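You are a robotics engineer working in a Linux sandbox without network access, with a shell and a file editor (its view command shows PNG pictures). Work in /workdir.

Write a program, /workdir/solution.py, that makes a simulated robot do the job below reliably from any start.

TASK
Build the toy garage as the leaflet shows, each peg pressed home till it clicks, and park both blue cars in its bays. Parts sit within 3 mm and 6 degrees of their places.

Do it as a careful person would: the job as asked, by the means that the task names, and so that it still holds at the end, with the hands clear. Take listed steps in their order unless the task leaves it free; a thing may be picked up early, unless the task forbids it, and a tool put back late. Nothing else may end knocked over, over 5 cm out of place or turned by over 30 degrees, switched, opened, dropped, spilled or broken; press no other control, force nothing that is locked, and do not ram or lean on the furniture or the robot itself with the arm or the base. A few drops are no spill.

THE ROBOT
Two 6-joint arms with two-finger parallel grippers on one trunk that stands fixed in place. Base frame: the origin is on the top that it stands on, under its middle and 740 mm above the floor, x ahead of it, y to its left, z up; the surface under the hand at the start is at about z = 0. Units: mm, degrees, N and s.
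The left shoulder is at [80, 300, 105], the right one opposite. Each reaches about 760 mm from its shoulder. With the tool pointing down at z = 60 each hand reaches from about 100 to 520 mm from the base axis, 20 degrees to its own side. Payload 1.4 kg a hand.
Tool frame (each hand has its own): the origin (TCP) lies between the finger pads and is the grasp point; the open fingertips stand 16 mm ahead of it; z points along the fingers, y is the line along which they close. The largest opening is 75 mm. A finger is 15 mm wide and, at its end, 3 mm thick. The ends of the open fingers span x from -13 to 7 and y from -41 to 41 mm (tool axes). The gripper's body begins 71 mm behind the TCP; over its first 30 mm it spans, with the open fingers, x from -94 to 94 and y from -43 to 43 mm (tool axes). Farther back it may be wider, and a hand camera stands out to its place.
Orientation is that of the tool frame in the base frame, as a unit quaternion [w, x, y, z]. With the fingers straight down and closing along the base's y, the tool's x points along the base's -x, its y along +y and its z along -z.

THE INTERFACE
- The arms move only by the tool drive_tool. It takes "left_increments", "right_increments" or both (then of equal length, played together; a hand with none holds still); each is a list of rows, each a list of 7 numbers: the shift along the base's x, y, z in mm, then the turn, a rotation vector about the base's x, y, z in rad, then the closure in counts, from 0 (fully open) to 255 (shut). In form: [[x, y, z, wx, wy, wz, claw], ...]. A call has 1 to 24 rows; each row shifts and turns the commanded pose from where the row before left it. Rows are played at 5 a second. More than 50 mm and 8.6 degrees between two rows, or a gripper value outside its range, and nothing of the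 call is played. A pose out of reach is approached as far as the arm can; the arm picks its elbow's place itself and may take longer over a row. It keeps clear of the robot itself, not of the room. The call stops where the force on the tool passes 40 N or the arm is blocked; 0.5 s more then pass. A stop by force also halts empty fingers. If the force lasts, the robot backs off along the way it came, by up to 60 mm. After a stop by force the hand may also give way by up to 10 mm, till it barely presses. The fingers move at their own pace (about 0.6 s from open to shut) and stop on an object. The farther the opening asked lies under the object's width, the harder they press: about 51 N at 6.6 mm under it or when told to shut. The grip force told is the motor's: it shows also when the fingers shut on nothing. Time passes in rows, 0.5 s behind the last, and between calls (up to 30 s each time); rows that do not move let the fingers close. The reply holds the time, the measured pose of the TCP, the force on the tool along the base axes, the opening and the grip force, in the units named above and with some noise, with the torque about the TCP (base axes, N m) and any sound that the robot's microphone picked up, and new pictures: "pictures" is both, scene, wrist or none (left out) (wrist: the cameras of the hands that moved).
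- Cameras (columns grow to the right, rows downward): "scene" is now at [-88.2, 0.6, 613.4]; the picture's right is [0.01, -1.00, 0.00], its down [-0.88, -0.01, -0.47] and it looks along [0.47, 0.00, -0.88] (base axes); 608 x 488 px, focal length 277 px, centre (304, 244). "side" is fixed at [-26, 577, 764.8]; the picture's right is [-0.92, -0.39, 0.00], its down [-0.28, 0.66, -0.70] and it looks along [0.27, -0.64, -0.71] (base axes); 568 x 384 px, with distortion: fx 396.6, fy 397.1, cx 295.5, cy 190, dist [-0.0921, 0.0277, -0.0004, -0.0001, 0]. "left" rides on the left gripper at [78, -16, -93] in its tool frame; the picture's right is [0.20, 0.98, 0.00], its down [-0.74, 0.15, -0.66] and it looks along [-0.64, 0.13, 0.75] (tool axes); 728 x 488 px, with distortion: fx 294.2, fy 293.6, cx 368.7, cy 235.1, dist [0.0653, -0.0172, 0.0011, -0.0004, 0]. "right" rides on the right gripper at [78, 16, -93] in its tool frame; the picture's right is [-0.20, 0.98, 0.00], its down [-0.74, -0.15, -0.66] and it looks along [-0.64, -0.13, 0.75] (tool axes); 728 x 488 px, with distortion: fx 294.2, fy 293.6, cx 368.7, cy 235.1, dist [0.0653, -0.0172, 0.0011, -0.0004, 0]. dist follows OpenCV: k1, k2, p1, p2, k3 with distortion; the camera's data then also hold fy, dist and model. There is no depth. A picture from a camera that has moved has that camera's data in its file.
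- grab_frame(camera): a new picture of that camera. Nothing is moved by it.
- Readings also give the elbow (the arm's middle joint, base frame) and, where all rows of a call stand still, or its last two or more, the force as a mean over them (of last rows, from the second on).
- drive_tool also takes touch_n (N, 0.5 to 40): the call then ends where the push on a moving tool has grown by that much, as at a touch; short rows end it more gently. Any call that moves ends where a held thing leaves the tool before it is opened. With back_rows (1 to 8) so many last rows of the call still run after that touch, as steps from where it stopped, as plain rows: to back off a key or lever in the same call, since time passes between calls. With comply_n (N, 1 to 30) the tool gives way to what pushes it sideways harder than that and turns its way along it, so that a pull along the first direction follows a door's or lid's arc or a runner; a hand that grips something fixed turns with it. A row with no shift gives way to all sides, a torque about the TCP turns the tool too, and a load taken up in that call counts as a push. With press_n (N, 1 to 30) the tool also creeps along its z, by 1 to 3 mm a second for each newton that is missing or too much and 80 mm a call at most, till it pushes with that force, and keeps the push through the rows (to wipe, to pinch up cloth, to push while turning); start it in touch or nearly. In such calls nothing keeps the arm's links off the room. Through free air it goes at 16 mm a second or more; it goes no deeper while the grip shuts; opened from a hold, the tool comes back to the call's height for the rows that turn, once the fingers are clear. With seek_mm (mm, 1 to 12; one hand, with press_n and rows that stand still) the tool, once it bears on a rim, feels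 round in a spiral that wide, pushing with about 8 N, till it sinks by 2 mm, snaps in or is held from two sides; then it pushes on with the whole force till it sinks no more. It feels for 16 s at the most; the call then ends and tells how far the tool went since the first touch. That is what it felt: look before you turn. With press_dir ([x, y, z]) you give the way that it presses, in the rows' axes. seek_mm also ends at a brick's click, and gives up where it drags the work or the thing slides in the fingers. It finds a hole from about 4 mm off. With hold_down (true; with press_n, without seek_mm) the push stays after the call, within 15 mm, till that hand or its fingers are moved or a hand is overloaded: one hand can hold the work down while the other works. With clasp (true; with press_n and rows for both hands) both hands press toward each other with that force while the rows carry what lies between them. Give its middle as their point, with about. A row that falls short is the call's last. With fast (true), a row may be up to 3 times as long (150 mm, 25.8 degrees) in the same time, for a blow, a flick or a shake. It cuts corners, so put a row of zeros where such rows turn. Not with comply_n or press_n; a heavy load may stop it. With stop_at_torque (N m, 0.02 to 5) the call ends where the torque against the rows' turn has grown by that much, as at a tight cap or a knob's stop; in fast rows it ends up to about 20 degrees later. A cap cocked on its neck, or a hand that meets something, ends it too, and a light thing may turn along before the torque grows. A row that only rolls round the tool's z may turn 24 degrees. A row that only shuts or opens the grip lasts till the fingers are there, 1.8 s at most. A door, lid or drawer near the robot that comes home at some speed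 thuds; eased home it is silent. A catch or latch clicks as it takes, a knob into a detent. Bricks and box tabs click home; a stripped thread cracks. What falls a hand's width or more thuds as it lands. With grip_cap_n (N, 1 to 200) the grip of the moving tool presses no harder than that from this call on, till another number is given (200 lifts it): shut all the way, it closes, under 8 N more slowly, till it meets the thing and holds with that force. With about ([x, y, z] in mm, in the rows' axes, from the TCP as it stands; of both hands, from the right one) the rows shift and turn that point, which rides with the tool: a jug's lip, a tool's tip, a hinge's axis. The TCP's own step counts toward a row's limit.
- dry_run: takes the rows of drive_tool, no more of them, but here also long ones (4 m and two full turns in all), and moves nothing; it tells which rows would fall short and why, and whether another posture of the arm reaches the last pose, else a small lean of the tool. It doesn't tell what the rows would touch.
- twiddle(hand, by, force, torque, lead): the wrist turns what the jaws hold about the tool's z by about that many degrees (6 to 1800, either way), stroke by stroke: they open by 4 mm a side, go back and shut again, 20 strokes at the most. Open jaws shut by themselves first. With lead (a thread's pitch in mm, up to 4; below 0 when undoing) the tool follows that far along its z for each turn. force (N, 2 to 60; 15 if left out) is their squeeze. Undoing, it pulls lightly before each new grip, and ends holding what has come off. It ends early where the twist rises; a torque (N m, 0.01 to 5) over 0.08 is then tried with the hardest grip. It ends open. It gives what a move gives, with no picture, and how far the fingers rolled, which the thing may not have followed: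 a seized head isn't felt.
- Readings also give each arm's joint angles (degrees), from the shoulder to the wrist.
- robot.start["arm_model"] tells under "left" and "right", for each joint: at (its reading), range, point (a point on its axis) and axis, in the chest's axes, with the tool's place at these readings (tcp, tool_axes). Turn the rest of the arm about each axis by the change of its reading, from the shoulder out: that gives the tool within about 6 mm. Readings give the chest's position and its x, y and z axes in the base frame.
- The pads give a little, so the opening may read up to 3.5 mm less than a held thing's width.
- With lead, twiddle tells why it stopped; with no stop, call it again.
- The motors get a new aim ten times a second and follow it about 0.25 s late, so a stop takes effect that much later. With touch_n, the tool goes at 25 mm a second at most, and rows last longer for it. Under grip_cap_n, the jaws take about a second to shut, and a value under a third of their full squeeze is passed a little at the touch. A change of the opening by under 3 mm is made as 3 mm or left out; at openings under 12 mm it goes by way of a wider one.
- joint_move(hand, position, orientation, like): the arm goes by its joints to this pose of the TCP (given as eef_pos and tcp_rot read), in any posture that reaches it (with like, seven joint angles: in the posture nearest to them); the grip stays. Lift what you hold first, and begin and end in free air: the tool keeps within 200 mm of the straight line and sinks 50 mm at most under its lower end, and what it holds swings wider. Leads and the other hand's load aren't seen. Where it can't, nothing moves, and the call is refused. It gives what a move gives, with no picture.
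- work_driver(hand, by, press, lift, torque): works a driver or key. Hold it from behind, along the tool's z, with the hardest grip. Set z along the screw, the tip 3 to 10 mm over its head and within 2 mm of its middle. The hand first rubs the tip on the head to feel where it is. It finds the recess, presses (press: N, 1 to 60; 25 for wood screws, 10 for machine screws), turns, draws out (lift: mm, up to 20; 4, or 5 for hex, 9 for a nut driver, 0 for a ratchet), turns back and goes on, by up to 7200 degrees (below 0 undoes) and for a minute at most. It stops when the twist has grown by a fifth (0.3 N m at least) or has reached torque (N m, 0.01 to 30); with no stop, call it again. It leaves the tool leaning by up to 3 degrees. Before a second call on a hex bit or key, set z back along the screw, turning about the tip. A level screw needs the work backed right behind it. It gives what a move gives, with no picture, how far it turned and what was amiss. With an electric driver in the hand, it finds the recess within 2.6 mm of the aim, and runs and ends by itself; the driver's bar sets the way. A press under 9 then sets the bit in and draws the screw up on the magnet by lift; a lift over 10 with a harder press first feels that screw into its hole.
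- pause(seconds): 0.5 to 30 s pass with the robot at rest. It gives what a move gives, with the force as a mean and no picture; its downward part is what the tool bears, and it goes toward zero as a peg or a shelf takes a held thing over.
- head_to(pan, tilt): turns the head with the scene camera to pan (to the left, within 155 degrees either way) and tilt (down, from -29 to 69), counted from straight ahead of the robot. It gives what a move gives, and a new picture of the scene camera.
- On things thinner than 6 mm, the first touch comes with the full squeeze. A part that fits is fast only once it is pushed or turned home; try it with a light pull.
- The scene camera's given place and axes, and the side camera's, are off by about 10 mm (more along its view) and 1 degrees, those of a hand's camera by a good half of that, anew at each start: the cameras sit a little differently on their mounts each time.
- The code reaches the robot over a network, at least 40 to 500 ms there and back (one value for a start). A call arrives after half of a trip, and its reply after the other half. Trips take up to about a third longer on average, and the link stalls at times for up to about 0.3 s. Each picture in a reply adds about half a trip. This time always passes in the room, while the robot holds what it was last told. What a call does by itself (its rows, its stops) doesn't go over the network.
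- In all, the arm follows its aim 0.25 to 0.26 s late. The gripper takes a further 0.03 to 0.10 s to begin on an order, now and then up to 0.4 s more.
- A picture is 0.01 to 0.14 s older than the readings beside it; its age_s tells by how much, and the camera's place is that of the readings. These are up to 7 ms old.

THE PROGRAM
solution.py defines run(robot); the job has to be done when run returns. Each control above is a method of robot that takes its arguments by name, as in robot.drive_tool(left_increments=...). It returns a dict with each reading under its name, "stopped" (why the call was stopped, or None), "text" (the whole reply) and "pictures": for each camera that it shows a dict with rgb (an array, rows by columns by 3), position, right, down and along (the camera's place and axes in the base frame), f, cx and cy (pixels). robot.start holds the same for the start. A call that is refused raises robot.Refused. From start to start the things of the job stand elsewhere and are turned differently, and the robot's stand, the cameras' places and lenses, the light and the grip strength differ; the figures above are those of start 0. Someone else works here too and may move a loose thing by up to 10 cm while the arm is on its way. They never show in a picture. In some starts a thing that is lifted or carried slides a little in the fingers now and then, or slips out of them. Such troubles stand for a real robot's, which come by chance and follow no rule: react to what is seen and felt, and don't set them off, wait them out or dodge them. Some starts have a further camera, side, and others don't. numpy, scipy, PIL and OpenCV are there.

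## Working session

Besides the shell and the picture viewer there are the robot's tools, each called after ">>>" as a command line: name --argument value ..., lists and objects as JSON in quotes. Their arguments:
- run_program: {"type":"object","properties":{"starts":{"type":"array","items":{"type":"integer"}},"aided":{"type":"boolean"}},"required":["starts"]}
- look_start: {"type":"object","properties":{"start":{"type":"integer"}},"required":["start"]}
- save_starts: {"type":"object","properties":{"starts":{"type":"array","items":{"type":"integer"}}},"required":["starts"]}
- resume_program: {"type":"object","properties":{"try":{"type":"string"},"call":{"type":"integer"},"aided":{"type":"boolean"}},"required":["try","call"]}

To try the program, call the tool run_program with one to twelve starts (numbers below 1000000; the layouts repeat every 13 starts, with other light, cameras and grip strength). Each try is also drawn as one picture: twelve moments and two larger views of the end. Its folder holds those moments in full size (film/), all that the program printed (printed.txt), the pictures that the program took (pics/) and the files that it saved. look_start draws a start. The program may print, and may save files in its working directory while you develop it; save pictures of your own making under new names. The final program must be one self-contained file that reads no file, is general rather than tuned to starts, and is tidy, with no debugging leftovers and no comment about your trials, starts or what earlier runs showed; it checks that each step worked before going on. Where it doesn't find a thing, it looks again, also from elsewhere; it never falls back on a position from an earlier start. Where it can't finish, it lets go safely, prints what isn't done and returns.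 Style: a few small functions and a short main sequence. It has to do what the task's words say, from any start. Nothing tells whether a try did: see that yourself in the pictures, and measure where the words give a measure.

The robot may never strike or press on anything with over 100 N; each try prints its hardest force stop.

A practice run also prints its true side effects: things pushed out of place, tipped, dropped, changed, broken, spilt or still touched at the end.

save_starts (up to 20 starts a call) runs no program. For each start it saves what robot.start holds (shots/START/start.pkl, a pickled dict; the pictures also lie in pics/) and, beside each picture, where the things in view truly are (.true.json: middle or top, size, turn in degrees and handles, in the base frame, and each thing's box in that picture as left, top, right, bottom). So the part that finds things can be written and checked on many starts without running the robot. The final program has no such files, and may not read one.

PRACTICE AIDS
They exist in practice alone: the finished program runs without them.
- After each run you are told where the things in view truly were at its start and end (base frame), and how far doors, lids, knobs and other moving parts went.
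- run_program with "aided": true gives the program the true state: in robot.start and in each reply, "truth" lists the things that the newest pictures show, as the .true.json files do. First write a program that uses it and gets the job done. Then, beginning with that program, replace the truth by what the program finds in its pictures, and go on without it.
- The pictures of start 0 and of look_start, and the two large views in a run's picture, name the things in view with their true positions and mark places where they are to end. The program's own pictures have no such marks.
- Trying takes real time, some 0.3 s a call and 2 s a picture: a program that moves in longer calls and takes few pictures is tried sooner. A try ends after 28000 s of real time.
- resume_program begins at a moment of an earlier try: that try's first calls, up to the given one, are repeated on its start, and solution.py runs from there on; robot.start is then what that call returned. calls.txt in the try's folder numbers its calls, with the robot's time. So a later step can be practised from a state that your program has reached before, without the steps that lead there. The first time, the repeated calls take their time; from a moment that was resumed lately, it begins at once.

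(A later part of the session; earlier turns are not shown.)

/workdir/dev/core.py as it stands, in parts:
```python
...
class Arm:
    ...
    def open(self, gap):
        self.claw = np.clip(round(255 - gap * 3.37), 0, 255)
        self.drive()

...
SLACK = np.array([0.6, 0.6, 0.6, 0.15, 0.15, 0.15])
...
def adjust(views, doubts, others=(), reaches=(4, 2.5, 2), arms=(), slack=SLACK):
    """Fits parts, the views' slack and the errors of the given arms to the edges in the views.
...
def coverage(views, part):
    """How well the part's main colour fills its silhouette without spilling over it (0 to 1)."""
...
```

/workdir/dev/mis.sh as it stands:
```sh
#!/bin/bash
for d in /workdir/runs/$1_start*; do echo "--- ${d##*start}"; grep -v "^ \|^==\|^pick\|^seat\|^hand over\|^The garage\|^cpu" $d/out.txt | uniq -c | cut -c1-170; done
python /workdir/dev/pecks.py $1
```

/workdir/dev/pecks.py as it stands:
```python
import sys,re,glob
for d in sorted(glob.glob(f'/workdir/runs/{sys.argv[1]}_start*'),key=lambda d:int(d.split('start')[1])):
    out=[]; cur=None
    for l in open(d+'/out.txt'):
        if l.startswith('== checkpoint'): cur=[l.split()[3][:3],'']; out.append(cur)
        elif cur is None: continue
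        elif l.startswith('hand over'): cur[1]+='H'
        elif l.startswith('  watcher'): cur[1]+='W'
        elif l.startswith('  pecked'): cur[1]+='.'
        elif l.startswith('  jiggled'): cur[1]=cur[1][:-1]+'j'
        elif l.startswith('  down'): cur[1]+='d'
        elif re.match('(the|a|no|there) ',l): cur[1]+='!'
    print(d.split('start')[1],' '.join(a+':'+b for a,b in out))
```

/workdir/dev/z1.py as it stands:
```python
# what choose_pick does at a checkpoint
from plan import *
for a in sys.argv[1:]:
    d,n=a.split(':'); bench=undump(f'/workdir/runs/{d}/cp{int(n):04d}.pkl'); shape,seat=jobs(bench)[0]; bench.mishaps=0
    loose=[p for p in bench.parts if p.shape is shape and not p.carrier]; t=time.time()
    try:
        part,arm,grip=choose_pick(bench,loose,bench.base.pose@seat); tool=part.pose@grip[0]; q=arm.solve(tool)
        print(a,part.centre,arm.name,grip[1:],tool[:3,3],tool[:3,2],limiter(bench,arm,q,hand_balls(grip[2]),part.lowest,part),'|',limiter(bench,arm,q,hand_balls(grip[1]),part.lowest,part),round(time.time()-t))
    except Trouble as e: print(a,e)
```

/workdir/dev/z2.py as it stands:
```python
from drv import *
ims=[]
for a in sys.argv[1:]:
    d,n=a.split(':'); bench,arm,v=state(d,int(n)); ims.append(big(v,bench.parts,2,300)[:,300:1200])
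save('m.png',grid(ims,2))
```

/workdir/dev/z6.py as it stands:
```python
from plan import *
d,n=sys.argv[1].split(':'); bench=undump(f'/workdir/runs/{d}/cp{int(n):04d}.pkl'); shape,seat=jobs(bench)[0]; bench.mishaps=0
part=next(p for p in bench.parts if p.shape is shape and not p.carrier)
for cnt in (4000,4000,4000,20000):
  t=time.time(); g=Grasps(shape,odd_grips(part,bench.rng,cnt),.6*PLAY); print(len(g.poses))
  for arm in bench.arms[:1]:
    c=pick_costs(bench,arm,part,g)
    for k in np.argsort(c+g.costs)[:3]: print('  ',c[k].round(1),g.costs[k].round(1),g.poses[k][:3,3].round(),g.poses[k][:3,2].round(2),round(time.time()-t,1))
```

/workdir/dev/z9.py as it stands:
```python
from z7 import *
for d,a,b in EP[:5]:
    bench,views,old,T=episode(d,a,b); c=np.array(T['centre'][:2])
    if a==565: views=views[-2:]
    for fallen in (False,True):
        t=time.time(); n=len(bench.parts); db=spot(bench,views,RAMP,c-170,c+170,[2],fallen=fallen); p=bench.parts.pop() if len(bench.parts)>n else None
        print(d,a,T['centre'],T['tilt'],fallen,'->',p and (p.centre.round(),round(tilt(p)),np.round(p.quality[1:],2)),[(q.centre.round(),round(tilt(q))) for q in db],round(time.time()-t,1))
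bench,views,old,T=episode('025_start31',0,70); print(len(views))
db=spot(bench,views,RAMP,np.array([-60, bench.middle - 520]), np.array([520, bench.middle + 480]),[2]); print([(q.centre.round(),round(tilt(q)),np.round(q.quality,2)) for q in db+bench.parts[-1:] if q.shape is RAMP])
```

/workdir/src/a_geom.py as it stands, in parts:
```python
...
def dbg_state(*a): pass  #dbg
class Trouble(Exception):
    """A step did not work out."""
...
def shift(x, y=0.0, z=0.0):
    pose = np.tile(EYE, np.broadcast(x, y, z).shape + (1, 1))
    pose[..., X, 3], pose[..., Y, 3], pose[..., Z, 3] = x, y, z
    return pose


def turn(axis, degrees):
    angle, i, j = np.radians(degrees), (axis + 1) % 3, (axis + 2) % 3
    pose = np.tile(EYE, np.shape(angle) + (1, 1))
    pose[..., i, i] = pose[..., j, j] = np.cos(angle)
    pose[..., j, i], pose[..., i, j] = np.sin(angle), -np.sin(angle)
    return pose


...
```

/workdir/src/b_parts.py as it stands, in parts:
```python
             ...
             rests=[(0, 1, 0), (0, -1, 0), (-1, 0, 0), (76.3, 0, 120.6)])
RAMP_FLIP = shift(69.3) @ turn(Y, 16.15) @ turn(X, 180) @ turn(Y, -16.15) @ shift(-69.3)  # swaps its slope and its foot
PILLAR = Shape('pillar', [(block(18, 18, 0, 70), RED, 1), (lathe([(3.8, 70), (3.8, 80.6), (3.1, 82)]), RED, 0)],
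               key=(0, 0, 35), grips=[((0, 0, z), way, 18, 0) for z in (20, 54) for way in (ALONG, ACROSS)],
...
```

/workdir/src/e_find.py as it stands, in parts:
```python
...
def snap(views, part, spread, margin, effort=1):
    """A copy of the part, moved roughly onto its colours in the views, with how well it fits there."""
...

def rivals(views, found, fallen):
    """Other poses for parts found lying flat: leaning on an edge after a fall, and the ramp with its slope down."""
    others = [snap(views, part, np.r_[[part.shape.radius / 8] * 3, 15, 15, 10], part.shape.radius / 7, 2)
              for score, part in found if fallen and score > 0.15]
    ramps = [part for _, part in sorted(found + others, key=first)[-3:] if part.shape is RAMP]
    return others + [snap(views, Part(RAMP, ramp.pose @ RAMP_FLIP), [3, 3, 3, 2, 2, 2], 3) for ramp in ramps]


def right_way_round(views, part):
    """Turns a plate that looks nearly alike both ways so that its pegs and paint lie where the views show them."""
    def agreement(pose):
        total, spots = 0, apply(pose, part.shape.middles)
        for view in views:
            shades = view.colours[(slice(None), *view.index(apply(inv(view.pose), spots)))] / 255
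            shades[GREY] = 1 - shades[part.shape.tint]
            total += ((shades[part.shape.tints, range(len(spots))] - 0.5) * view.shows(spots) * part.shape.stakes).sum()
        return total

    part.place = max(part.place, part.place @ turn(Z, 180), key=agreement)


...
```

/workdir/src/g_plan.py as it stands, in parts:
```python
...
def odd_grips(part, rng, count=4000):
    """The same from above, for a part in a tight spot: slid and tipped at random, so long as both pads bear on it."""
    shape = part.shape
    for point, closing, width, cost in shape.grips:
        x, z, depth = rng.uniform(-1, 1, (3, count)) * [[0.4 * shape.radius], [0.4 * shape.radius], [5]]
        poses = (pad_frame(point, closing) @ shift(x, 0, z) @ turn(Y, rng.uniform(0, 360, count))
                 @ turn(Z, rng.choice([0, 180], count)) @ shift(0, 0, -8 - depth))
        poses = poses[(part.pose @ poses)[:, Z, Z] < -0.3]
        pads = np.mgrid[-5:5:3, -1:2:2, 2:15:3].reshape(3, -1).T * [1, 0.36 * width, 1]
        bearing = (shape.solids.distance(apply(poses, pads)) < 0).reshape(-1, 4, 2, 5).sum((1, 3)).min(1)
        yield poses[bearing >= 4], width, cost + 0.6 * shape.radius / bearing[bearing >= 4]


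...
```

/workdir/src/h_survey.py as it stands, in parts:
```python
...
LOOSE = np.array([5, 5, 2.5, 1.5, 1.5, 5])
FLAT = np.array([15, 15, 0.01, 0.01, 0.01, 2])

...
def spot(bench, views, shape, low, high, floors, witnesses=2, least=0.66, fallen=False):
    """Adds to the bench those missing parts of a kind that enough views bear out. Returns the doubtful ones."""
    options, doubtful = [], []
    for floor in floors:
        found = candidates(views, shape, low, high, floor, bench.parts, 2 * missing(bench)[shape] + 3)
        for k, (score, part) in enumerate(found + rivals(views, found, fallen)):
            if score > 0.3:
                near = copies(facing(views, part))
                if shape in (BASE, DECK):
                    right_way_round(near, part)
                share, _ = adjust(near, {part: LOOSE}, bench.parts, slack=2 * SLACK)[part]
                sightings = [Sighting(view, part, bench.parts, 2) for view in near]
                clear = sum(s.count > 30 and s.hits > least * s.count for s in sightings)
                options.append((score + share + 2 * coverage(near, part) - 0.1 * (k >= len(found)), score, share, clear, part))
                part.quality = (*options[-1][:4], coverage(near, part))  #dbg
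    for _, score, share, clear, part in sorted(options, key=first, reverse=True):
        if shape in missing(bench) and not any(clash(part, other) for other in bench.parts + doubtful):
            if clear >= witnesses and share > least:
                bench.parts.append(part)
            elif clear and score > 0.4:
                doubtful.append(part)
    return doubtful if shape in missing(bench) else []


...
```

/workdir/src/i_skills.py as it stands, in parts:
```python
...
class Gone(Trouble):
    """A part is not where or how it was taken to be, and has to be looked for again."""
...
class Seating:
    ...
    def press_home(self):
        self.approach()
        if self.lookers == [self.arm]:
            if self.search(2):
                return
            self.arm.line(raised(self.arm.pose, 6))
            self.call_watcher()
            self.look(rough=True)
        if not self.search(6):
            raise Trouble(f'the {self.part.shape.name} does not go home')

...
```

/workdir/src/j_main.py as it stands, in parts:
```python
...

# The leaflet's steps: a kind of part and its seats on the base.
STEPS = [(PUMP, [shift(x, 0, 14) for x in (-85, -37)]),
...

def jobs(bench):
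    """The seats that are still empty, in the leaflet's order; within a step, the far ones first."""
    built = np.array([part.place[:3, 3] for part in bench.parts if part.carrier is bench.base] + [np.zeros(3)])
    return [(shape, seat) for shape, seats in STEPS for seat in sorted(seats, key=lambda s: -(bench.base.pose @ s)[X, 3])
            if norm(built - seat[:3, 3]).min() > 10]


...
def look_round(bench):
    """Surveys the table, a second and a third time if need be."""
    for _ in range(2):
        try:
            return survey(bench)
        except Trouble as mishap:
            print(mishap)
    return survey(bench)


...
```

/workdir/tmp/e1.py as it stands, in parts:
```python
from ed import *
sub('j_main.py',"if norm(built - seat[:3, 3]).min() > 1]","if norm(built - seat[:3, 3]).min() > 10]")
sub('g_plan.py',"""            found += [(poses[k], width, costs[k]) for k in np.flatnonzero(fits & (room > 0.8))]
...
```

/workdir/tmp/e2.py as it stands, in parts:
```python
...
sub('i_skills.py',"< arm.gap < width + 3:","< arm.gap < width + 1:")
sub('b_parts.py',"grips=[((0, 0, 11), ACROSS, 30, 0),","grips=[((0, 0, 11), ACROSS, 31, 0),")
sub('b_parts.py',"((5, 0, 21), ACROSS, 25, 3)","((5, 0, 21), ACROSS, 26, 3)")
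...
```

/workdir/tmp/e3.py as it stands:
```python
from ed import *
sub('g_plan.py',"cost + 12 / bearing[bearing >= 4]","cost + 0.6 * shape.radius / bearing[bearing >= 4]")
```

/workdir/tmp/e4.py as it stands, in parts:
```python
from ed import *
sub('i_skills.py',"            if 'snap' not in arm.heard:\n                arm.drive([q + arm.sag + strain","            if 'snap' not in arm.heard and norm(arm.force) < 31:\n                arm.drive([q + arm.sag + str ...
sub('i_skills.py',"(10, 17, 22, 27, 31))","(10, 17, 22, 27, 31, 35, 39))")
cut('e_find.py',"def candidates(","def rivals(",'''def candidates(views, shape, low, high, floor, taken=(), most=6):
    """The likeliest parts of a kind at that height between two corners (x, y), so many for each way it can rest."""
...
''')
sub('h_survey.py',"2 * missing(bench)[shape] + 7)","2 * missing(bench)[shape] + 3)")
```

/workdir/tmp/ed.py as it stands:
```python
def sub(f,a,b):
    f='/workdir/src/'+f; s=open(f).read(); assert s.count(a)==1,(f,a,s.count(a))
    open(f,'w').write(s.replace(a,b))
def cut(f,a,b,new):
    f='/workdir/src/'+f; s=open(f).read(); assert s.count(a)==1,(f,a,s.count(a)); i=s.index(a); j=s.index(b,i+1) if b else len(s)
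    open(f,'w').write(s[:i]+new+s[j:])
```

```bash
cd /workdir/tmp; cat > e5.py <<'EOF'
from ed import *
cut('e_find.py',"def rivals(","def right_way_round(",'''def leaning(views, found):
    """Other poses for parts that were found lying flat: after a fall they may lean on an edge."""
    others = []
    for count, scale in ((None, 1), (4, 0.5)):
        for score, part in sorted(found + others, key=first, reverse=True)[:count]:
            if score > 0.15:
                reach = scale * part.shape.radius / 8
                others.append(snap(views, part, np.r_[[reach] * 3, scale * np.array([15, 15, 10])], 1.15 * reach, 2))
    return others


''')
sub('h_survey.py',"enumerate(found + rivals(views, found, fallen)):","enumerate(found + leaning(views, found if fallen else [])):")
sub('b_parts.py',"RAMP_FLIP = shift(69.3) @ turn(Y, 16.15) @ turn(X, 180) @ turn(Y, -16.15) @ shift(-69.3)  # swaps its slope and its foot\n","")
sub('i_skills.py',"raise Trouble(f'the {self.part.shape.name} does not go home')","raise Gone(self.part, 'does not go home')")
EOF
python e5.py; cd ..; python build.py; cd dev; python z9.py | grep True; (python y6.py 025_start31 025_start41 025_start45 025_start50 024_start37 > ../tmp/o1.txt 2>&1 &) ; T=1 python y7.py 025_start31 025_start41 025_start45 025_start50; cat ../tmp/o1.txt; cat ../src/a_geom.py | head -40
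```

```text
025_start31 0 [228.0, 510.0, 45.0] 0 True -> (array([227., 512.,  47.]), 0, array([0.63, 0.98, 4.  , 0.96])) [] 9.9
025_start31 565 [313.0, 475.0, 65.0] 90 True -> (array([312., 477.,  66.]), 90, array([0.86, 0.99, 2.  , 0.97])) [] 4.4
025_start31 719 [287.0, 506.0, 52.0] 7 True -> (array([281., 513.,  36.]), 26, array([0.63, 0.72, 2.  , 0.9 ])) [] 4.9
025_start31 864 [268.0, 532.0, 12.0] 146 True -> (array([268., 535.,  13.]), 146, array([0.76, 0.77, 2.  , 0.96])) [] 4.5
025_start45 440 [188.0, 505.0, 28.0] 90 True -> (array([181., 507.,  29.]), 90, array([0.78, 1.  , 2.  , 0.97])) [] 4.9
025_start31 pum 1  2  1 pil 2  2  2 ram 158  157  3 sig 1  1  1 lam 1  1  1 car 1  1  6 rai 1  1  1 3.9
025_start41 pum 4  4  -? pil 3  3  3 ram 2  2  2 sig 17  3  18 lam 1  1  1 car 7  8  8 rai 3  4  4 4.1
025_start45 pum 1  1  - pil 2  2  2 ram 2  1  1 sig 1  1  1 lam 1  1  1 car 1  1  1 rai 2  3  2 4.3
025_start50 pum 1  2  2 pil 4  4  4 ram 1  1  1 sig 1  1  1 lam 0  0  0 car 4  8  7 rai 2  2  2 4.2
[((0, 'bad'), 3), ((0, 'ok'), 25), ((12, 'bad'), 3), ((12, 'ok'), 25), ((25, 'bad'), 4), ((25, 'miss'), 2), ((25, 'ok'), 22)]
025_start31 dec84 ram96(!158) pil88 pil84(!4) pil82 pil78 car57 car54(!4) sig54 rai90 rai80 pum66 pum62 lam69 lam61 [] 20
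025_start41 dec84 ram89 pil84 pil88 pil90 pil80 car60(!6) car56 sig67 rai73 rai37 pum44 lam61(!5) lam60 ['pump'] 19
025_start45 dec84 ram96 pil93 pil89 pil89 pil84 car61 car55 sig60 rai88 rai78 pum89 pum69 lam70 lam66 [] 14
025_start50 dec81 ram77 pil86 pil87(!5) pil83 pil77 car58 car57 sig54 rai85 rai54 pum65 pum44 lam73 lam65 [] 14
024_start37 dec83 ram87 pil85 pil79 pil70 car56 car58 sig59 rai76 rai64 pum69 pum54 lam64 lam62 ['pillar'] 16
"""Builds the toy garage as its leaflet shows, with two soft arms and their hand cameras."""
import copy

import cv2
import numpy as np
from scipy.spatial import ConvexHull
from scipy.spatial.transform import Rotation

X, Y, Z = 0, 1, 2
EYE = np.eye(4)


def dbg(*a): print(*a, flush=True)  #dbg
def dbg_drive(*a): pass  #dbg
def dbg_view(*a): pass  #dbg
def dbg_load(*a): pass  #dbg
def dbg_mark(*a): pass  #dbg
def dbg_state(*a): pass  #dbg
class Trouble(Exception):
    """A step did not work out."""


# ---------------------------------------------------------------- poses (4 x 4, mm and degrees, also in stacks)

def shift(x, y=0.0, z=0.0):
    pose = np.tile(EYE, np.broadcast(x, y, z).shape + (1, 1))
    pose[..., X, 3], pose[..., Y, 3], pose[..., Z, 3] = x, y, z
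    return pose


def turn(axis, degrees):
    angle, i, j = np.radians(degrees), (axis + 1) % 3, (axis + 2) % 3
    pose = np.tile(EYE, np.shape(angle) + (1, 1))
    pose[..., i, i] = pose[..., j, j] = np.cos(angle)
    pose[..., j, i], pose[..., i, j] = np.sin(angle), -np.sin(angle)
    return pose


def twist(six):
    """The pose given by a shift and a rotation vector."""
```

```bash
cd /workdir/tmp; cat > e6.py <<'EOF'
from ed import *
sub('h_survey.py',"""                share, _ = adjust(near, {part: LOOSE}, bench.parts, slack=2 * SLACK)[part]
""","""                if k >= len(found):
                    adjust(near, {part: FALLEN}, bench.parts, (9, 6, 4))
                share, _ = adjust(near, {part: LOOSE}, bench.parts, slack=2 * SLACK)[part]
""")
sub('h_survey.py',"""                options.append((score + share + 2 * coverage(near, part) - 0.1 * (k >= len(found)), score, share, clear, part))
""","""                odd = 0.1 * (k >= len(found)) + max(-3 - part.lowest, 0) / 20
                options.append((score + share + 2 * coverage(near, part) - odd, score, share, clear, part))
""")
sub('h_survey.py',"FLAT = np.array","FALLEN = np.array([5, 5, 5, 6, 6, 6])\nFLAT = np.array")
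EOF
python e6.py; cd ..; python build.py; cd dev; (python z9.py | grep True > ../tmp/o1.txt &) ; T=1 python y7.py 025_start41 025_start45 025_start50 025_start40 025_start43; cat ../tmp/o1.txt
```

```text
025_start41 pum 2  2  2 pil 3  3  4 ram 2  2  2 sig 3  8  2 lam 1  1  1 car 7  7  7 rai 3  3  3 4.7
025_start45 pum 1  1  1 pil 2  3  3 ram 2  2  2 sig 1  1  1 lam 1  1  1 car 1  1  1 rai 2  2  2 4.6
025_start50 pum 1  1  1 pil 5  5  5 ram 1  1  1 sig 1  1  1 lam 0  0  0 car 4  6  - rai 1  1  1 5.6
025_start40 pum 2  3  2 pil 3  2  2 ram 1  1  1 sig 0  0  0 lam 2  2  2 car 1  2  1 rai 1  1  1 4.5
025_start43 pum 1  1  1 pil 2  2  2 ram 1  1  1 sig 1  1  1 lam 1  1  1 car 1  1  1 rai 1  1  1 5.0
[((0, 'bad'), 1), ((0, 'ok'), 34), ((12, 'bad'), 3), ((12, 'ok'), 32), ((25, 'bad'), 2), ((25, 'miss'), 1), ((25, 'ok'), 32)]
025_start31 0 [228.0, 510.0, 45.0] 0 True -> (array([227., 512.,  47.]), 0, array([0.63, 0.98, 4.  , 0.96])) [] 10.7
025_start31 565 [313.0, 475.0, 65.0] 90 True -> (array([312., 477.,  66.]), 90, array([0.86, 0.99, 2.  , 0.97])) [] 5.0
025_start31 719 [287.0, 506.0, 52.0] 7 True -> (array([286., 509.,  53.]), 7, array([0.64, 1.  , 2.  , 0.98])) [] 5.6
025_start31 864 [268.0, 532.0, 12.0] 146 True -> (array([267., 535.,  13.]), 146, array([0.76, 0.77, 2.  , 0.96])) [] 5.3
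025_start45 440 [188.0, 505.0, 28.0] 90 True -> (array([181., 507.,  29.]), 90, array([0.78, 1.  , 2.  , 0.97])) [] 5.5
```

```bash
cd /workdir/tmp; cat > e7.py <<'EOF'
from ed import *
sub('g_plan.py',"* [1, 0.36 * width, 1]","* [1, 0.3 * width, 1]")
sub('j_main.py',"def jobs(bench):","def jobs(bench):")
s=open('/workdir/src/j_main.py').read().replace('except Trouble as','except MISHAPS as').replace("# The leaflet's steps:","MISHAPS = (Trouble, ValueError)  # the latter: a fit or a plan that has nothing to go by\n\n# The leaflet's steps:")
s=s.replace("            print(mishap)\n            trouble,","            print(mishap)\n            dbg_trace(mishap)  #dbg\n            trouble,")
open('/workdir/src/j_main.py','w').write(s)
sub('a_geom.py',"def dbg_state(*a): pass  #dbg\n","def dbg_state(*a): pass  #dbg\ndef dbg_trace(e): isinstance(e, Trouble) or print(__import__('traceback').format_exc())  #dbg\n")
EOF
python e7.py; cd ..; python build.py; cd dev; python z6.py 025_start45:447 | head -8; (python plan.py 0 2 4 6 8 10 12 > ../tmp/o1.txt 2>&1 &); python plan.py 1 3 5 7 9 11 | sed 's/(w[^)]*)//g'; sleep 45; sed 's/(w[^)]*)//g' ../tmp/o1.txt; cat full.py
```

```text
261
   1.3 7.0 [15. 24. 17.] [-0.16 -0.99  0.05] 0.3
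   1.3 7.0 [14. 24. 17.] [-0.1  -0.99  0.03] 0.3
   1.2 7.9 [13. 29. 17.] [-0.03 -1.    0.01] 0.3
223
   1.2 8.0 [ 8. 34. 19.] [-0.02 -1.    0.01] 0.2
   1.2 9.1 [12. 30. 17.] [ 0.07 -1.   -0.02] 0.2
   1.2 9.5 [13. 25. 17.] [ 0.11 -0.99 -0.03] 0.2
1 base [328. 211.] -162.0 pumH:1l pumHH:1l pil:5l pil:3l pilHH:1l pilHH:1l dec:0l ram:1l sig:11l lam:4l lam:4l car:3l car:0l raiH:2l raiH:2l 37
3 base [321. 208.] -16.0 pumH:0l pumHHH:1l pil:1l pilHH:1l pilHH:1l pil:6r dec:10l ramHH:1l sigHH:1l lam:3l lam:4l car:2l car:10r raiH:1l raiH:1l 40
5 base [308. 198.] -177.0 pumH:1l pumH:2l pil:3l pil:3l pil:5r pilHH:1l decH:2r ram:1l sig:7l lam:3l lam:4l carHH:3l carHHH:3l rai:2l rai:2l 36
7 base [246. 129.] -178.0 pumH:1l pumH:1l pil:5l pil:3l pil:2r pilHH:1l dec:0l ram:1l sigHH:2l lam:5l lam:5l car:3r car:2r rai:3r raiH:2l 37
9 base [220. -87.] -166.0 pum:1r pumH:2l pil:1r pil:2r pil:1r pil:1r dec:1l ram:2l sig:2r lam:2r lam:3r car:2r carHH:3r raiHH:1r raiH:2l 33
11 base [ 271. -195.] 82.0 pumHH:0r pumHH:0r pil:1r pil:1r pil:3r pil:12r decHH:1l ramH:0r sig:1r lam:2r lam:2r car:3r car:3r raiHH:1r raiHH:2r 42
0 base [257.  -7.] 45.0 pum:1r pumH:2l pil:1r pil:1r pil:2r pil:1r dec:0l ram:1l sig:1r lam:1r lam:1r car:2r car:3r rai:2r raiH:3l 35
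2 base [391. 197.] -98.0 pumH:1l pumH:1l pil:2l pil:3l pil:2l pilHH:1l dec:0l ramHH:2l sig:6l lam:3l lam:3l car:3l car:4l raiH:5l raiH:1l 36
4 base [305. 200.] -89.0 pumH:1l pumHH:1l pil:2l pil:1l pil:4l pilHH:0l dec:0l ramHH:1l sigHHH:1l lam:2l lam:5l car:2l car:2l raiH:2l raiH:1l 43
6 base [290. 268.] -95.0 pum:1l pumH:1l pil:1l pil:1l pil:2l pilHH:0l dec:0l ramHH:1l sig:2l lam:1l lam:1l car:3l car:3l raiH:1l raiH:1l 35
8 base [287. 233.] 161.0 pumH:1l pumH:2l pil:2l pilHH:1l pil:2l pilHH:1l dec:0l ramHH:4l !no free way for the left arm sig:8l lam:2l lam:3l car:1l carH:4l raiH:1l raiH:2l 40
10 base [333. 193.] 86.0 pumH:1l pumH:2l pil:2l pil:5r pil:2l pil:2r dec:0l ram:1l sig:4r lam:3l lam:4r car:2l carHH:3l raiH:3l raiH:1l 38
12 base [ 306. -194.] -149.0 pumHH:1r pumHH:1r pil:2r pil:1r pil:1r pil:1r dec:0r ram:2r sig:1r lam:3r lam:4r car:3r car:1r rai:2r raiHH:2r 38
import sys; sys.path.insert(0,'/workdir/dev')
from drv import *
def run(robot): wrap(robot,core.run)
```

```bash
cd /workdir; cp dev/full.py solution.py
rm -rf runs/02[0-2]_start*/pics; df -h /workdir | tail -1
```

```text
/dev/vda        252G  7.2G   74G   9% /
```

>>> run_program --starts '[52,53,54,55,56,57,58,60,61,63]' --aided true

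```text
start 52: the program ran to its end; ended at 1198 s after 688 calls; force stops 0; side effects: none; picture: runs/026_start52/film.png
truly, at the start (base frame, mm): garage base middle [253.0, -2.0, 12.0], turned 46.0 degrees; parking deck middle [399.0, 291.0, 25.0], turned -90.0 degrees; mini coupe middle [240.0, -250.0, 17.0], turned -90.0 degrees; mini coupe middle [242.0, -386.0, 17.0], turned -132.0 degrees; fuel pump middle [361.0, -336.0, 12.0], turned -78.0 degrees; fuel pump middle [400.0, -392.0, 27.0], turned -90.0 degrees; pillar middle [465.0, -218.0, 45.0], turned -90.0 degrees; pillar middle [465.0, -276.0, 45.0], turned -90.0 degrees; pillar middle [465.0, -334.0, 45.0], turned -90.0 degrees; pillar middle [465.0, -392.0, 45.0], turned -90.0 degrees; garage ramp middle [254.0, 289.0, 45.0], turned -90.0 degrees; lamp post middle [400.0, -218.0, 38.0], turned -90.0 degrees; lamp post middle [400.0, -276.0, 38.0], turned -90.0 degrees; parking sign middle [330.0, -392.0, 36.0], turned -90.0 degrees; railing middle [328.0, -234.0, 9.0], turned 103.0 degrees; railing middle [294.0, -270.0, 16.0], turned -90.0 degrees
truly, at the end (base frame, mm): garage base middle [253.0, -3.0, 12.0], turned 46.0 degrees; parking deck middle [210.0, -46.0, 95.0], turned 46.0 degrees; mini coupe middle [185.0, -23.0, 103.0], turned 47.0 degrees; mini coupe middle [234.0, -71.0, 103.0], turned 46.0 degrees; fuel pump middle [193.0, -63.0, 37.0], turned 46.0 degrees; fuel pump middle [227.0, -29.0, 37.0], turned -134.0 degrees; pillar middle [216.0, -137.0, 55.0], turned 136.0 degrees; pillar middle [119.0, -42.0, 55.0], turned -44.0 degrees; pillar middle [301.0, -50.0, 55.0], turned 46.0 degrees; pillar middle [204.0, 45.0, 55.0], turned 135.0 degrees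; garage ramp middle [306.0, 52.0, 55.0], turned 46.0 degrees; lamp post middle [197.0, -120.0, 124.0], turned 46.0 degrees; lamp post middle [138.0, -63.0, 124.0], turned 46.0 degrees; parking sign middle [167.0, -91.0, 122.0], turned 46.0 degrees; railing middle [158.0, 3.0, 102.0], turned -133.0 degrees; railing middle [262.0, -96.0, 102.0], turned -133.0 degrees

start 53: the program ran to its end; ended at 1899 s after 970 calls; force stops 0; side effects: none; picture: runs/026_start53/film.png
truly, at the start (base frame, mm): garage base middle [321.0, 208.0, 12.0], turned -162.0 degrees; parking deck middle [386.0, 450.0, 25.0], turned -177.0 degrees; mini coupe middle [240.0, -50.0, 17.0], turned -90.0 degrees; mini coupe middle [142.0, -171.0, 13.0], turned 89.0 degrees; fuel pump middle [389.0, -128.0, 12.0], turned 115.0 degrees; fuel pump middle [380.0, 33.0, 11.0], turned -90.0 degrees; pillar middle [465.0, -18.0, 45.0], turned -90.0 degrees; pillar middle [465.0, -76.0, 45.0], turned -90.0 degrees; pillar middle [465.0, -134.0, 45.0], turned -90.0 degrees; pillar middle [465.0, -192.0, 45.0], turned -90.0 degrees; garage ramp middle [255.0, 489.0, 45.0], turned -90.0 degrees; lamp post middle [400.0, -18.0, 38.0], turned -90.0 degrees; lamp post middle [400.0, -76.0, 38.0], turned -90.0 degrees; parking sign middle [330.0, -192.0, 36.0], turned -90.0 degrees; railing middle [325.0, -41.0, 9.0], turned 12.0 degrees; railing middle [251.0, -164.0, 9.0], turned 155.0 degrees
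truly, at the end (base frame, mm): garage base middle [320.0, 209.0, 12.0], turned -162.0 degrees; parking deck middle [378.0, 228.0, 95.0], turned -162.0 degrees; mini coupe middle [368.0, 260.0, 103.0], turned -161.0 degrees; mini coupe middle [389.0, 195.0, 103.0], turned -162.0 degrees; fuel pump middle [401.0, 236.0, 37.0], turned -161.0 degrees; fuel pump middle [355.0, 221.0, 37.0], turned 19.0 degrees; pillar middle [457.0, 183.0, 55.0], turned -162.0 degrees; pillar middle [414.0, 312.0, 55.0], turned -160.0 degrees; pillar middle [341.0, 145.0, 55.0], turned 108.0 degrees; pillar middle [299.0, 274.0, 55.0], turned 18.0 degrees; garage ramp middle [247.0, 185.0, 55.0], turned -162.0 degrees; lamp post middle [450.0, 209.0, 124.0], turned -72.0 degrees; lamp post middle [424.0, 287.0, 124.0], turned -162.0 degrees; parking sign middle [437.0, 248.0, 122.0], turned -162.0 degrees; railing middle [401.0, 160.0, 102.0], turned -162.0 degrees; railing middle [356.0, 297.0, 102.0], turned -161.0 degrees

start 54: the program ran to its end; ended at 1717 s after 975 calls; force stops 0; side effects: none; picture: runs/026_start54/film.png
truly, at the start (base frame, mm): garage base middle [393.0, 190.0, 12.0], turned -98.0 degrees; parking deck middle [400.0, 490.0, 25.0], turned -90.0 degrees; mini coupe middle [240.0, -50.0, 17.0], turned -90.0 degrees; mini coupe middle [263.0, -195.0, 17.0], turned -32.0 degrees; fuel pump middle [385.0, -121.0, 12.0], turned -178.0 degrees; fuel pump middle [412.0, -214.0, 13.0], turned 94.0 degrees; pillar middle [465.0, -18.0, 45.0], turned -90.0 degrees; pillar middle [465.0, -76.0, 45.0], turned -90.0 degrees; pillar middle [465.0, -134.0, 45.0], turned -90.0 degrees; pillar middle [465.0, -192.0, 45.0], turned -90.0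 degrees; garage ramp middle [252.0, 516.0, 28.0], turned -77.0 degrees; lamp post middle [400.0, -18.0, 38.0], turned -90.0 degrees; lamp post middle [400.0, -76.0, 38.0], turned -90.0 degrees; parking sign middle [330.0, -192.0, 36.0], turned -90.0 degrees; railing middle [202.0, 40.0, 5.0], turned -1.0 degrees; railing middle [220.0, -126.0, 9.0], turned 100.0 degrees
truly, at the end (base frame, mm): garage base middle [392.0, 190.0, 12.0], turned -98.0 degrees; parking deck middle [400.0, 250.0, 95.0], turned -98.0 degrees; mini coupe middle [434.0, 245.0, 103.0], turned -100.0 degrees; mini coupe middle [367.0, 256.0, 103.0], turned -100.0 degrees; fuel pump middle [404.0, 275.0, 37.0], turned 81.0 degrees; fuel pump middle [397.0, 227.0, 37.0], turned 82.0 degrees; pillar middle [477.0, 301.0, 55.0], turned -8.0 degrees; pillar middle [459.0, 181.0, 55.0], turned -9.0 degrees; pillar middle [342.0, 321.0, 55.0], turned -9.0 degrees; pillar middle [325.0, 200.0, 55.0], turned -99.0 degrees; garage ramp middle [381.0, 115.0, 55.0], turned -98.0 degrees; lamp post middle [450.0, 306.0, 124.0], turned -9.0 degrees; lamp post middle [368.0, 318.0, 124.0], turned -8.0 degrees; parking sign middle [409.0, 312.0, 122.0], turned 81.0 degrees; railing middle [471.0, 240.0, 102.0], turned -99.0 degrees; railing middle [329.0, 261.0, 102.0], turned -98.0 degrees

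start 55: the program ran to its end; ended at 1720 s after 1022 calls; force stops 0; side effects: none; picture: runs/026_start55/film.png
truly, at the start (base frame, mm): garage base middle [322.0, 212.0, 12.0], turned -16.0 degrees; parking deck middle [378.0, 489.0, 25.0], turned -90.0 degrees; mini coupe middle [221.0, -19.0, 17.0], turned -102.0 degrees; mini coupe middle [240.0, -155.0, 17.0], turned -90.0 degrees; fuel pump middle [391.0, -142.0, 12.0], turned -166.0 degrees; fuel pump middle [400.0, -192.0, 27.0], turned -90.0 degrees; pillar middle [465.0, -18.0, 45.0], turned -90.0 degrees; pillar middle [465.0, -76.0, 45.0], turned -90.0 degrees; pillar middle [465.0, -134.0, 45.0], turned -90.0 degrees; pillar middle [465.0, -192.0, 45.0], turned -90.0 degrees; garage ramp middle [233.0, 489.0, 45.0], turned -90.0 degrees; lamp post middle [400.0, -18.0, 38.0], turned -90.0 degrees; lamp post middle [400.0, -76.0, 38.0], turned -90.0 degrees; parking sign middle [330.0, -192.0, 36.0], turned -90.0 degrees; railing middle [330.0, -12.0, 9.0], turned 162.0 degrees; railing middle [295.0, -129.0, 9.0], turned 93.0 degrees
truly, at the end (base frame, mm): garage base middle [321.0, 212.0, 12.0], turned -16.0 degrees; parking deck middle [262.0, 230.0, 95.0], turned -16.0 degrees; mini coupe middle [252.0, 198.0, 103.0], turned -16.0 degrees; mini coupe middle [270.0, 263.0, 103.0], turned -16.0 degrees; fuel pump middle [286.0, 223.0, 37.0], turned 164.0 degrees; fuel pump middle [240.0, 236.0, 37.0], turned -16.0 degrees; pillar middle [340.0, 278.0, 55.0], turned -16.0 degrees; pillar middle [303.0, 147.0, 55.0], turned -16.0 degrees; pillar middle [223.0, 312.0, 55.0], turned 165.0 degrees; pillar middle [185.0, 181.0, 55.0], turned -106.0 degrees;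 garage ramp middle [395.0, 191.0, 55.0], turned -16.0 degrees; lamp post middle [214.0, 287.0, 124.0], turned -17.0 degrees; lamp post middle [191.0, 208.0, 124.0], turned -106.0 degrees; parking sign middle [203.0, 247.0, 122.0], turned -16.0 degrees; railing middle [282.0, 300.0, 102.0], turned 164.0 degrees; railing middle [242.0, 161.0, 102.0], turned 164.0 degrees

start 56: the program ran to its end; ended at 1647 s after 961 calls; force stops 0; side effects: none; picture: runs/026_start56/film.png
truly, at the start (base frame, mm): garage base middle [302.0, 201.0, 12.0], turned -90.0 degrees; parking deck middle [379.0, 479.0, 25.0], turned -90.0 degrees; mini coupe middle [240.0, -50.0, 17.0], turned -90.0 degrees; mini coupe middle [287.0, -126.0, 17.0], turned -93.0 degrees; fuel pump middle [363.0, -5.0, 12.0], turned 68.0 degrees; fuel pump middle [369.0, -116.0, 12.0], turned 88.0 degrees; pillar middle [465.0, -18.0, 45.0], turned -90.0 degrees; pillar middle [465.0, -76.0, 45.0], turned -90.0 degrees; pillar middle [465.0, -134.0, 45.0], turned -90.0 degrees; pillar middle [465.0, -192.0, 45.0], turned -90.0 degrees; garage ramp middle [234.0, 479.0, 45.0], turned -90.0 degrees; lamp post middle [400.0, -18.0, 38.0], turned -90.0 degrees; lamp post middle [400.0, -76.0, 38.0], turned -90.0 degrees; parking sign middle [330.0, -192.0, 36.0], turned -90.0 degrees; railing middle [335.0, -96.0, 9.0], turned 85.0 degrees; railing middle [66.0, -144.0, 5.0], turned 70.0 degrees
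truly, at the end (base frame, mm): garage base middle [301.0, 201.0, 12.0], turned -89.0 degrees; parking deck middle [300.0, 262.0, 95.0], turned -90.0 degrees; mini coupe middle [334.0, 261.0, 103.0], turned -89.0 degrees; mini coupe middle [266.0, 262.0, 103.0], turned -88.0 degrees; fuel pump middle [300.0, 238.0, 37.0], turned 91.0 degrees; fuel pump middle [300.0, 286.0, 37.0], turned -89.0 degrees; pillar middle [369.0, 202.0, 55.0], turned -179.0 degrees; pillar middle [367.0, 324.0, 55.0], turned -179.0 degrees; pillar middle [233.0, 200.0, 55.0], turned -179.0 degrees; pillar middle [231.0, 322.0, 55.0], turned -179.0 degrees; garage ramp middle [302.0, 124.0, 55.0], turned -90.0 degrees; lamp post middle [341.0, 324.0, 124.0], turned 1.0 degrees; lamp post middle [259.0, 324.0, 124.0], turned 1.0 degrees; parking sign middle [300.0, 324.0, 122.0], turned -90.0 degrees; railing middle [228.0, 262.0, 102.0], turned 90.0 degrees; railing middle [372.0, 263.0, 102.0], turned 91.0 degrees

start 57: the program ran to its end; ended at 1491 s after 959 calls; force stops 0; side effects: none; picture: runs/026_start57/film.png
truly, at the start (base frame, mm): garage base middle [311.0, 198.0, 12.0], turned -176.0 degrees; parking deck middle [384.0, 490.0, 25.0], turned 83.0 degrees; mini coupe middle [240.0, -50.0, 17.0], turned -90.0 degrees; mini coupe middle [246.0, -187.0, 17.0], turned 11.0 degrees; fuel pump middle [277.0, 41.0, 8.0], turned -106.0 degrees; fuel pump middle [315.0, -155.0, 12.0], turned -86.0 degrees; pillar middle [465.0, -18.0, 45.0], turned -90.0 degrees; pillar middle [465.0, -76.0, 45.0], turned -90.0 degrees; pillar middle [465.0, -134.0, 45.0], turned -90.0 degrees; pillar middle [465.0, -192.0, 45.0], turned -90.0 degrees; garage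 ramp middle [228.0, 510.0, 45.0], turned -85.0 degrees; lamp post middle [400.0, -18.0, 38.0], turned -90.0 degrees; lamp post middle [400.0, -76.0, 38.0], turned -90.0 degrees; parking sign middle [330.0, -192.0, 36.0], turned -90.0 degrees; railing middle [342.0, -70.0, 16.0], turned -90.0 degrees; railing middle [294.0, -70.0, 16.0], turned -90.0 degrees
truly, at the end (base frame, mm): garage base middle [311.0, 199.0, 12.0], turned -176.0 degrees; parking deck middle [372.0, 204.0, 95.0], turned -176.0 degrees; mini coupe middle [374.0, 170.0, 103.0], turned -177.0 degrees; mini coupe middle [369.0, 237.0, 103.0], turned -176.0 degrees; fuel pump middle [348.0, 202.0, 37.0], turned 3.0 degrees; fuel pump middle [396.0, 205.0, 37.0], turned 4.0 degrees; pillar middle [438.0, 140.0, 55.0], turned -176.0 degrees; pillar middle [428.0, 276.0, 55.0], turned -87.0 degrees; pillar middle [316.0, 132.0, 55.0], turned -176.0 degrees; pillar middle [307.0, 267.0, 55.0], turned -85.0 degrees; garage ramp middle [235.0, 194.0, 55.0], turned -176.0 degrees; lamp post middle [436.0, 168.0, 124.0], turned -87.0 degrees; lamp post middle [430.0, 249.0, 124.0], turned -86.0 degrees; parking sign middle [433.0, 209.0, 122.0], turned -176.0 degrees; railing middle [366.0, 276.0, 102.0], turned 4.0 degrees; railing middle [377.0, 132.0, 102.0], turned 4.0 degrees

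start 58: the program ran to its end; ended at 1484 s after 903 calls; force stops 0; side effects: none; picture: runs/026_start58/film.png
truly, at the start (base frame, mm): garage base middle [297.0, 262.0, 12.0], turned -95.0 degrees; parking deck middle [354.0, 547.0, 25.0], turned -7.0 degrees; mini coupe middle [190.0, 0.0, 17.0], turned -90.0 degrees; mini coupe middle [0.0, -114.0, 13.0], turned 8.0 degrees; fuel pump middle [266.0, 52.0, 12.0], turned -81.0 degrees; fuel pump middle [350.0, -142.0, 27.0], turned -90.0 degrees; pillar middle [415.0, 32.0, 45.0], turned -90.0 degrees; pillar middle [415.0, -26.0, 45.0], turned -90.0 degrees; pillar middle [415.0, -84.0, 45.0], turned -90.0 degrees; pillar middle [415.0, -142.0, 45.0], turned -90.0 degrees; garage ramp middle [198.0, 586.0, 28.0], turned -87.0 degrees; lamp post middle [350.0, 32.0, 38.0], turned -90.0 degrees; lamp post middle [350.0, -26.0, 38.0], turned -90.0 degrees; parking sign middle [280.0, -142.0, 36.0], turned -90.0 degrees; railing middle [367.0, 101.0, 5.0], turned 14.0 degrees; railing middle [202.0, -107.0, 9.0], turned 114.0 degrees
truly, at the end (base frame, mm): garage base middle [295.0, 263.0, 12.0], turned -95.0 degrees; parking deck middle [299.0, 324.0, 95.0], turned -95.0 degrees; mini coupe middle [333.0, 321.0, 103.0], turned -95.0 degrees; mini coupe middle [265.0, 327.0, 103.0], turned -94.0 degrees; fuel pump middle [298.0, 300.0, 37.0], turned 86.0 degrees; fuel pump middle [302.0, 348.0, 37.0], turned 85.0 degrees; pillar middle [373.0, 379.0, 55.0], turned -5.0 degrees; pillar middle [363.0, 258.0, 55.0], turned -5.0 degrees; pillar middle [237.0, 390.0, 55.0], turned 85.0 degrees; pillar middle [227.0, 269.0, 55.0], turned -95.0 degrees; garage ramp middle [289.0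, 187.0, 55.0], turned -94.0 degrees; lamp post middle [345.0, 382.0, 124.0], turned -95.0 degrees; lamp post middle [263.0, 389.0, 124.0], turned -95.0 degrees; parking sign middle [304.0, 385.0, 122.0], turned 85.0 degrees; railing middle [227.0, 329.0, 102.0], turned -95.0 degrees; railing middle [371.0, 318.0, 102.0], turned -95.0 degrees

start 60: the program ran to its end; ended at 1471 s after 954 calls; force stops 0; side effects: none; picture: runs/026_start60/film.png
truly, at the start (base frame, mm): garage base middle [297.0, 231.0, 12.0], turned 161.0 degrees; parking deck middle [400.0, 490.0, 25.0], turned -90.0 degrees; mini coupe middle [240.0, -50.0, 17.0], turned -90.0 degrees; mini coupe middle [240.0, -155.0, 17.0], turned -90.0 degrees; fuel pump middle [334.0, -131.0, 12.0], turned 97.0 degrees; fuel pump middle [424.0, 52.0, 8.0], turned -132.0 degrees; pillar middle [465.0, -18.0, 45.0], turned -90.0 degrees; pillar middle [465.0, -76.0, 45.0], turned -90.0 degrees; pillar middle [465.0, -134.0, 45.0], turned -90.0 degrees; pillar middle [465.0, -192.0, 45.0], turned -90.0 degrees; garage ramp middle [260.0, 473.0, 28.0], turned 74.0 degrees; lamp post middle [400.0, -18.0, 38.0], turned -90.0 degrees; lamp post middle [400.0, -76.0, 38.0], turned -90.0 degrees; parking sign middle [330.0, -192.0, 36.0], turned -90.0 degrees; railing middle [199.0, 54.0, 5.0], turned -1.0 degrees; railing middle [142.0, -156.0, 5.0], turned 138.0 degrees
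truly, at the end (base frame, mm): garage base middle [297.0, 232.0, 12.0], turned 161.0 degrees; parking deck middle [355.0, 212.0, 95.0], turned 161.0 degrees; mini coupe middle [367.0, 244.0, 103.0], turned 160.0 degrees; mini coupe middle [344.0, 180.0, 103.0], turned 161.0 degrees; fuel pump middle [377.0, 204.0, 37.0], turned 161.0 degrees; fuel pump middle [332.0, 219.0, 37.0], turned -19.0 degrees; pillar middle [434.0, 256.0, 55.0], turned 162.0 degrees; pillar middle [390.0, 127.0, 55.0], turned -19.0 degrees; pillar middle [319.0, 296.0, 55.0], turned 70.0 degrees; pillar middle [275.0, 167.0, 55.0], turned 72.0 degrees; garage ramp middle [224.0, 256.0, 55.0], turned 161.0 degrees; lamp post middle [427.0, 231.0, 124.0], turned -19.0 degrees; lamp post middle [401.0, 153.0, 124.0], turned -109.0 degrees; parking sign middle [414.0, 192.0, 122.0], turned -19.0 degrees; railing middle [379.0, 280.0, 102.0], turned 161.0 degrees; railing middle [332.0, 144.0, 102.0], turned 161.0 degrees

start 61: the program ran to its end; ended at 1604 s after 923 calls; force stops 0; side effects: none; picture: runs/026_start61/film.png
truly, at the start (base frame, mm): garage base middle [220.0, -85.0, 12.0], turned -166.0 degrees; parking deck middle [372.0, 169.0, 25.0], turned -93.0 degrees; mini coupe middle [234.0, -312.0, 17.0], turned -151.0 degrees; mini coupe middle [240.0, -455.0, 17.0], turned -90.0 degrees; fuel pump middle [400.0, -434.0, 27.0], turned -90.0 degrees; fuel pump middle [383.0, -481.0, 12.0], turned 35.0 degrees; pillar middle [465.0, -318.0, 45.0], turned -90.0 degrees; pillar middle [465.0, -376.0, 45.0], turned -90.0 degrees; pillar middle [465.0, -434.0, 45.0], turned -90.0 degrees; pillar middle [465.0, -492.0, 45.0], turned -90.0 degrees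; garage ramp middle [227.0, 176.0, 45.0], turned -93.0 degrees; lamp post middle [400.0, -318.0, 38.0], turned -90.0 degrees; lamp post middle [400.0, -376.0, 38.0], turned -90.0 degrees; parking sign middle [330.0, -492.0, 36.0], turned -90.0 degrees; railing middle [320.0, -429.0, 9.0], turned -123.0 degrees; railing middle [126.0, -441.0, 5.0], turned 49.0 degrees
truly, at the end (base frame, mm): garage base middle [220.0, -85.0, 12.0], turned -166.0 degrees; parking deck middle [279.0, -70.0, 95.0], turned -166.0 degrees; mini coupe middle [286.0, -104.0, 103.0], turned -166.0 degrees; mini coupe middle [270.0, -38.0, 103.0], turned -165.0 degrees; fuel pump middle [302.0, -65.0, 37.0], turned 14.0 degrees; fuel pump middle [256.0, -76.0, 37.0], turned 14.0 degrees; pillar middle [322.0, 10.0, 55.0], turned -76.0 degrees; pillar middle [203.0, -19.0, 55.0], turned 14.0 degrees; pillar middle [354.0, -122.0, 55.0], turned -166.0 degrees; pillar middle [236.0, -151.0, 55.0], turned 104.0 degrees; garage ramp middle [145.0, -103.0, 55.0], turned -166.0 degrees; lamp post middle [329.0, -16.0, 124.0], turned -76.0 degrees; lamp post middle [349.0, -95.0, 124.0], turned 14.0 degrees; parking sign middle [339.0, -55.0, 122.0], turned 14.0 degrees; railing middle [296.0, -140.0, 102.0], turned 15.0 degrees; railing middle [261.0, -1.0, 102.0], turned 14.0 degrees

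start 63: the program ran to its end; ended at 1682 s after 994 calls; force stops 0; side effects: none; picture: runs/026_start63/film.png
truly, at the start (base frame, mm): garage base middle [265.0, -189.0, 12.0], turned 82.0 degrees; parking deck middle [400.0, 90.0, 25.0], turned -90.0 degrees; mini coupe middle [240.0, -450.0, 17.0], turned -90.0 degrees; mini coupe middle [46.0, -577.0, 13.0], turned -137.0 degrees; fuel pump middle [260.0, -362.0, 8.0], turned 91.0 degrees; fuel pump middle [362.0, -535.0, 12.0], turned 145.0 degrees; pillar middle [465.0, -418.0, 45.0], turned -90.0 degrees; pillar middle [465.0, -476.0, 45.0], turned -90.0 degrees; pillar middle [465.0, -534.0, 45.0], turned -90.0 degrees; pillar middle [465.0, -592.0, 45.0], turned -90.0 degrees; garage ramp middle [243.0, 96.0, 28.0], turned -89.0 degrees; lamp post middle [400.0, -418.0, 38.0], turned -90.0 degrees; lamp post middle [400.0, -476.0, 38.0], turned -90.0 degrees; parking sign middle [330.0, -592.0, 36.0], turned -90.0 degrees; railing middle [360.0, -440.0, 9.0], turned 100.0 degrees; railing middle [127.0, -459.0, 5.0], turned -47.0 degrees
truly, at the end (base frame, mm): garage base middle [264.0, -191.0, 12.0], turned 82.0 degrees; parking deck middle [255.0, -252.0, 95.0], turned 82.0 degrees; mini coupe middle [222.0, -247.0, 103.0], turned 82.0 degrees; mini coupe middle [289.0, -256.0, 103.0], turned 83.0 degrees; fuel pump middle [252.0, -275.0, 37.0], turned 82.0 degrees; fuel pump middle [259.0, -227.0, 37.0], turned -98.0 degrees; pillar middle [314.0, -321.0, 55.0], turned -98.0 degrees; pillar middle [331.0, -200.0, 55.0], turned -8.0 degrees; pillar middle [197.0, -181.0, 55.0], turned -98.0 degrees; pillar middle [179.0, -302.0, 55.0], turned -8.0 degrees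; garage ramp middle [275.0, -115.0, 55.0], turned 82.0 degrees; lamp post middle [287.0, -319.0, 124.0], turned -98.0 degrees; lamp post middle [206.0, -307.0, 124.0], turned -98.0 degrees; parking sign middle [246.0, -313.0, 122.0], turned -98.0 degrees; railing middle [327.0, -262.0, 102.0], turned 81.0 degrees; railing middle [184.0, -241.0, 102.0], turned -98.0 degrees
```

```bash
cd /workdir; ls runs/026_start52 | grep -v "^[shv]0\|^cp" ; grep -l "truly" -r runs/026_start52 --include=*.txt --include=*.json | head; dev/mis.sh 026
```

```text
calls.txt
film
film.png
log.pkl
out.txt
pics
printed.txt
solution.py
--- 52
--- 53
      1 the left arm was stopped: stopped in row 8 (left hand): the held thing left the tool; the commanded pose is now the measured one
      1 a car stands askew
--- 54
      1 the left hand has met something
--- 55
--- 56
      2 a car stands askew
--- 57
      1 the right hand has missed
--- 58
      1 the left hand has met something
      1 a car stands askew
--- 60
      1 the left hand has missed
      1 no free way for the left arm
--- 61
      3 the left hand has missed
--- 63
      1 the left hand has met something
52 pum:.d pum:Hjd pil:.d pil:.d pil:.d pil:.d dec:W.d ram:.d sig:.d lam:.d lam:.d car:. car:. rai:.d rai:Hjd
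53 pum:Hjd pum:H.d pil:jd pil:.d pil:HHjd pil:HHH.d dec:! dec:W.d ram:.d sig:jd lam:.d lam:jd car:. car:. rai:Hjjd rai:H.d! car:W.
54 pum:H.d pum:Hj.d pil:.d pil:.d pil:.d pil:HHH.d dec:W.d ram:HHj.d sig:! sig:W.d lam:jd lam:jd car:. car:. rai:HjjW.d rai:H.d
55 pum:H.d pum:HHH.d pil:.d pil:HH.d pil:HH.d pil:j.d dec:W.d ram:HH.d sig:HH.d lam:.d lam:.d car:. car:. rai:HjjWjjd rai:H.d
56 pum:H.d pum:H.d pil:.d pil:.d pil:.d pil:HHH.d dec:W.d ram:.d sig:HH.d lam:.d lam:.d car:. car:.! car:W.! car:W. rai:Hjd rai:H.d
57 pum:H.d pum:Hj.d pil:.d pil:jd pil:jd pil:HHHj.d dec:HWjd ram:.d sig:jd lam:jd lam:jd car:H! car:HHW. car:HH. rai:.d rai:.d
58 pum:.d pum:H.d pil:.d pil:.d pil:.d pil:HH.d dec:W.d ram:HH.d sig:.d lam:j.d lam:.d car:! car:W.! car:W. car:. rai:Hjd rai:Hjd
60 pum:H.d pum:H.d pil:.d pil:.d pil:.d pil:HH.d dec:W.d ram:HH! ram:H! ram:W.d sig:.d lam:.d lam:.d car:. car:HH. rai:H.d rai:H.d
61 pum:.d pum:H.d pil:.d pil:.d pil:.d pil:jd dec:W.d ram:.d sig:.d lam:.d lam:jd car:. car:H! car:H! car:H! car:HHW. rai:HHj.d rai:Hjd
63 pum:HH.d pum:HH.d pil:.d pil:.d pil:.d pil:HH.d dec:H! dec:HHW.d ram:Hj.d sig:.d lam:.d lam:.d car:. car:. rai:HH.d rai:HH.d
```

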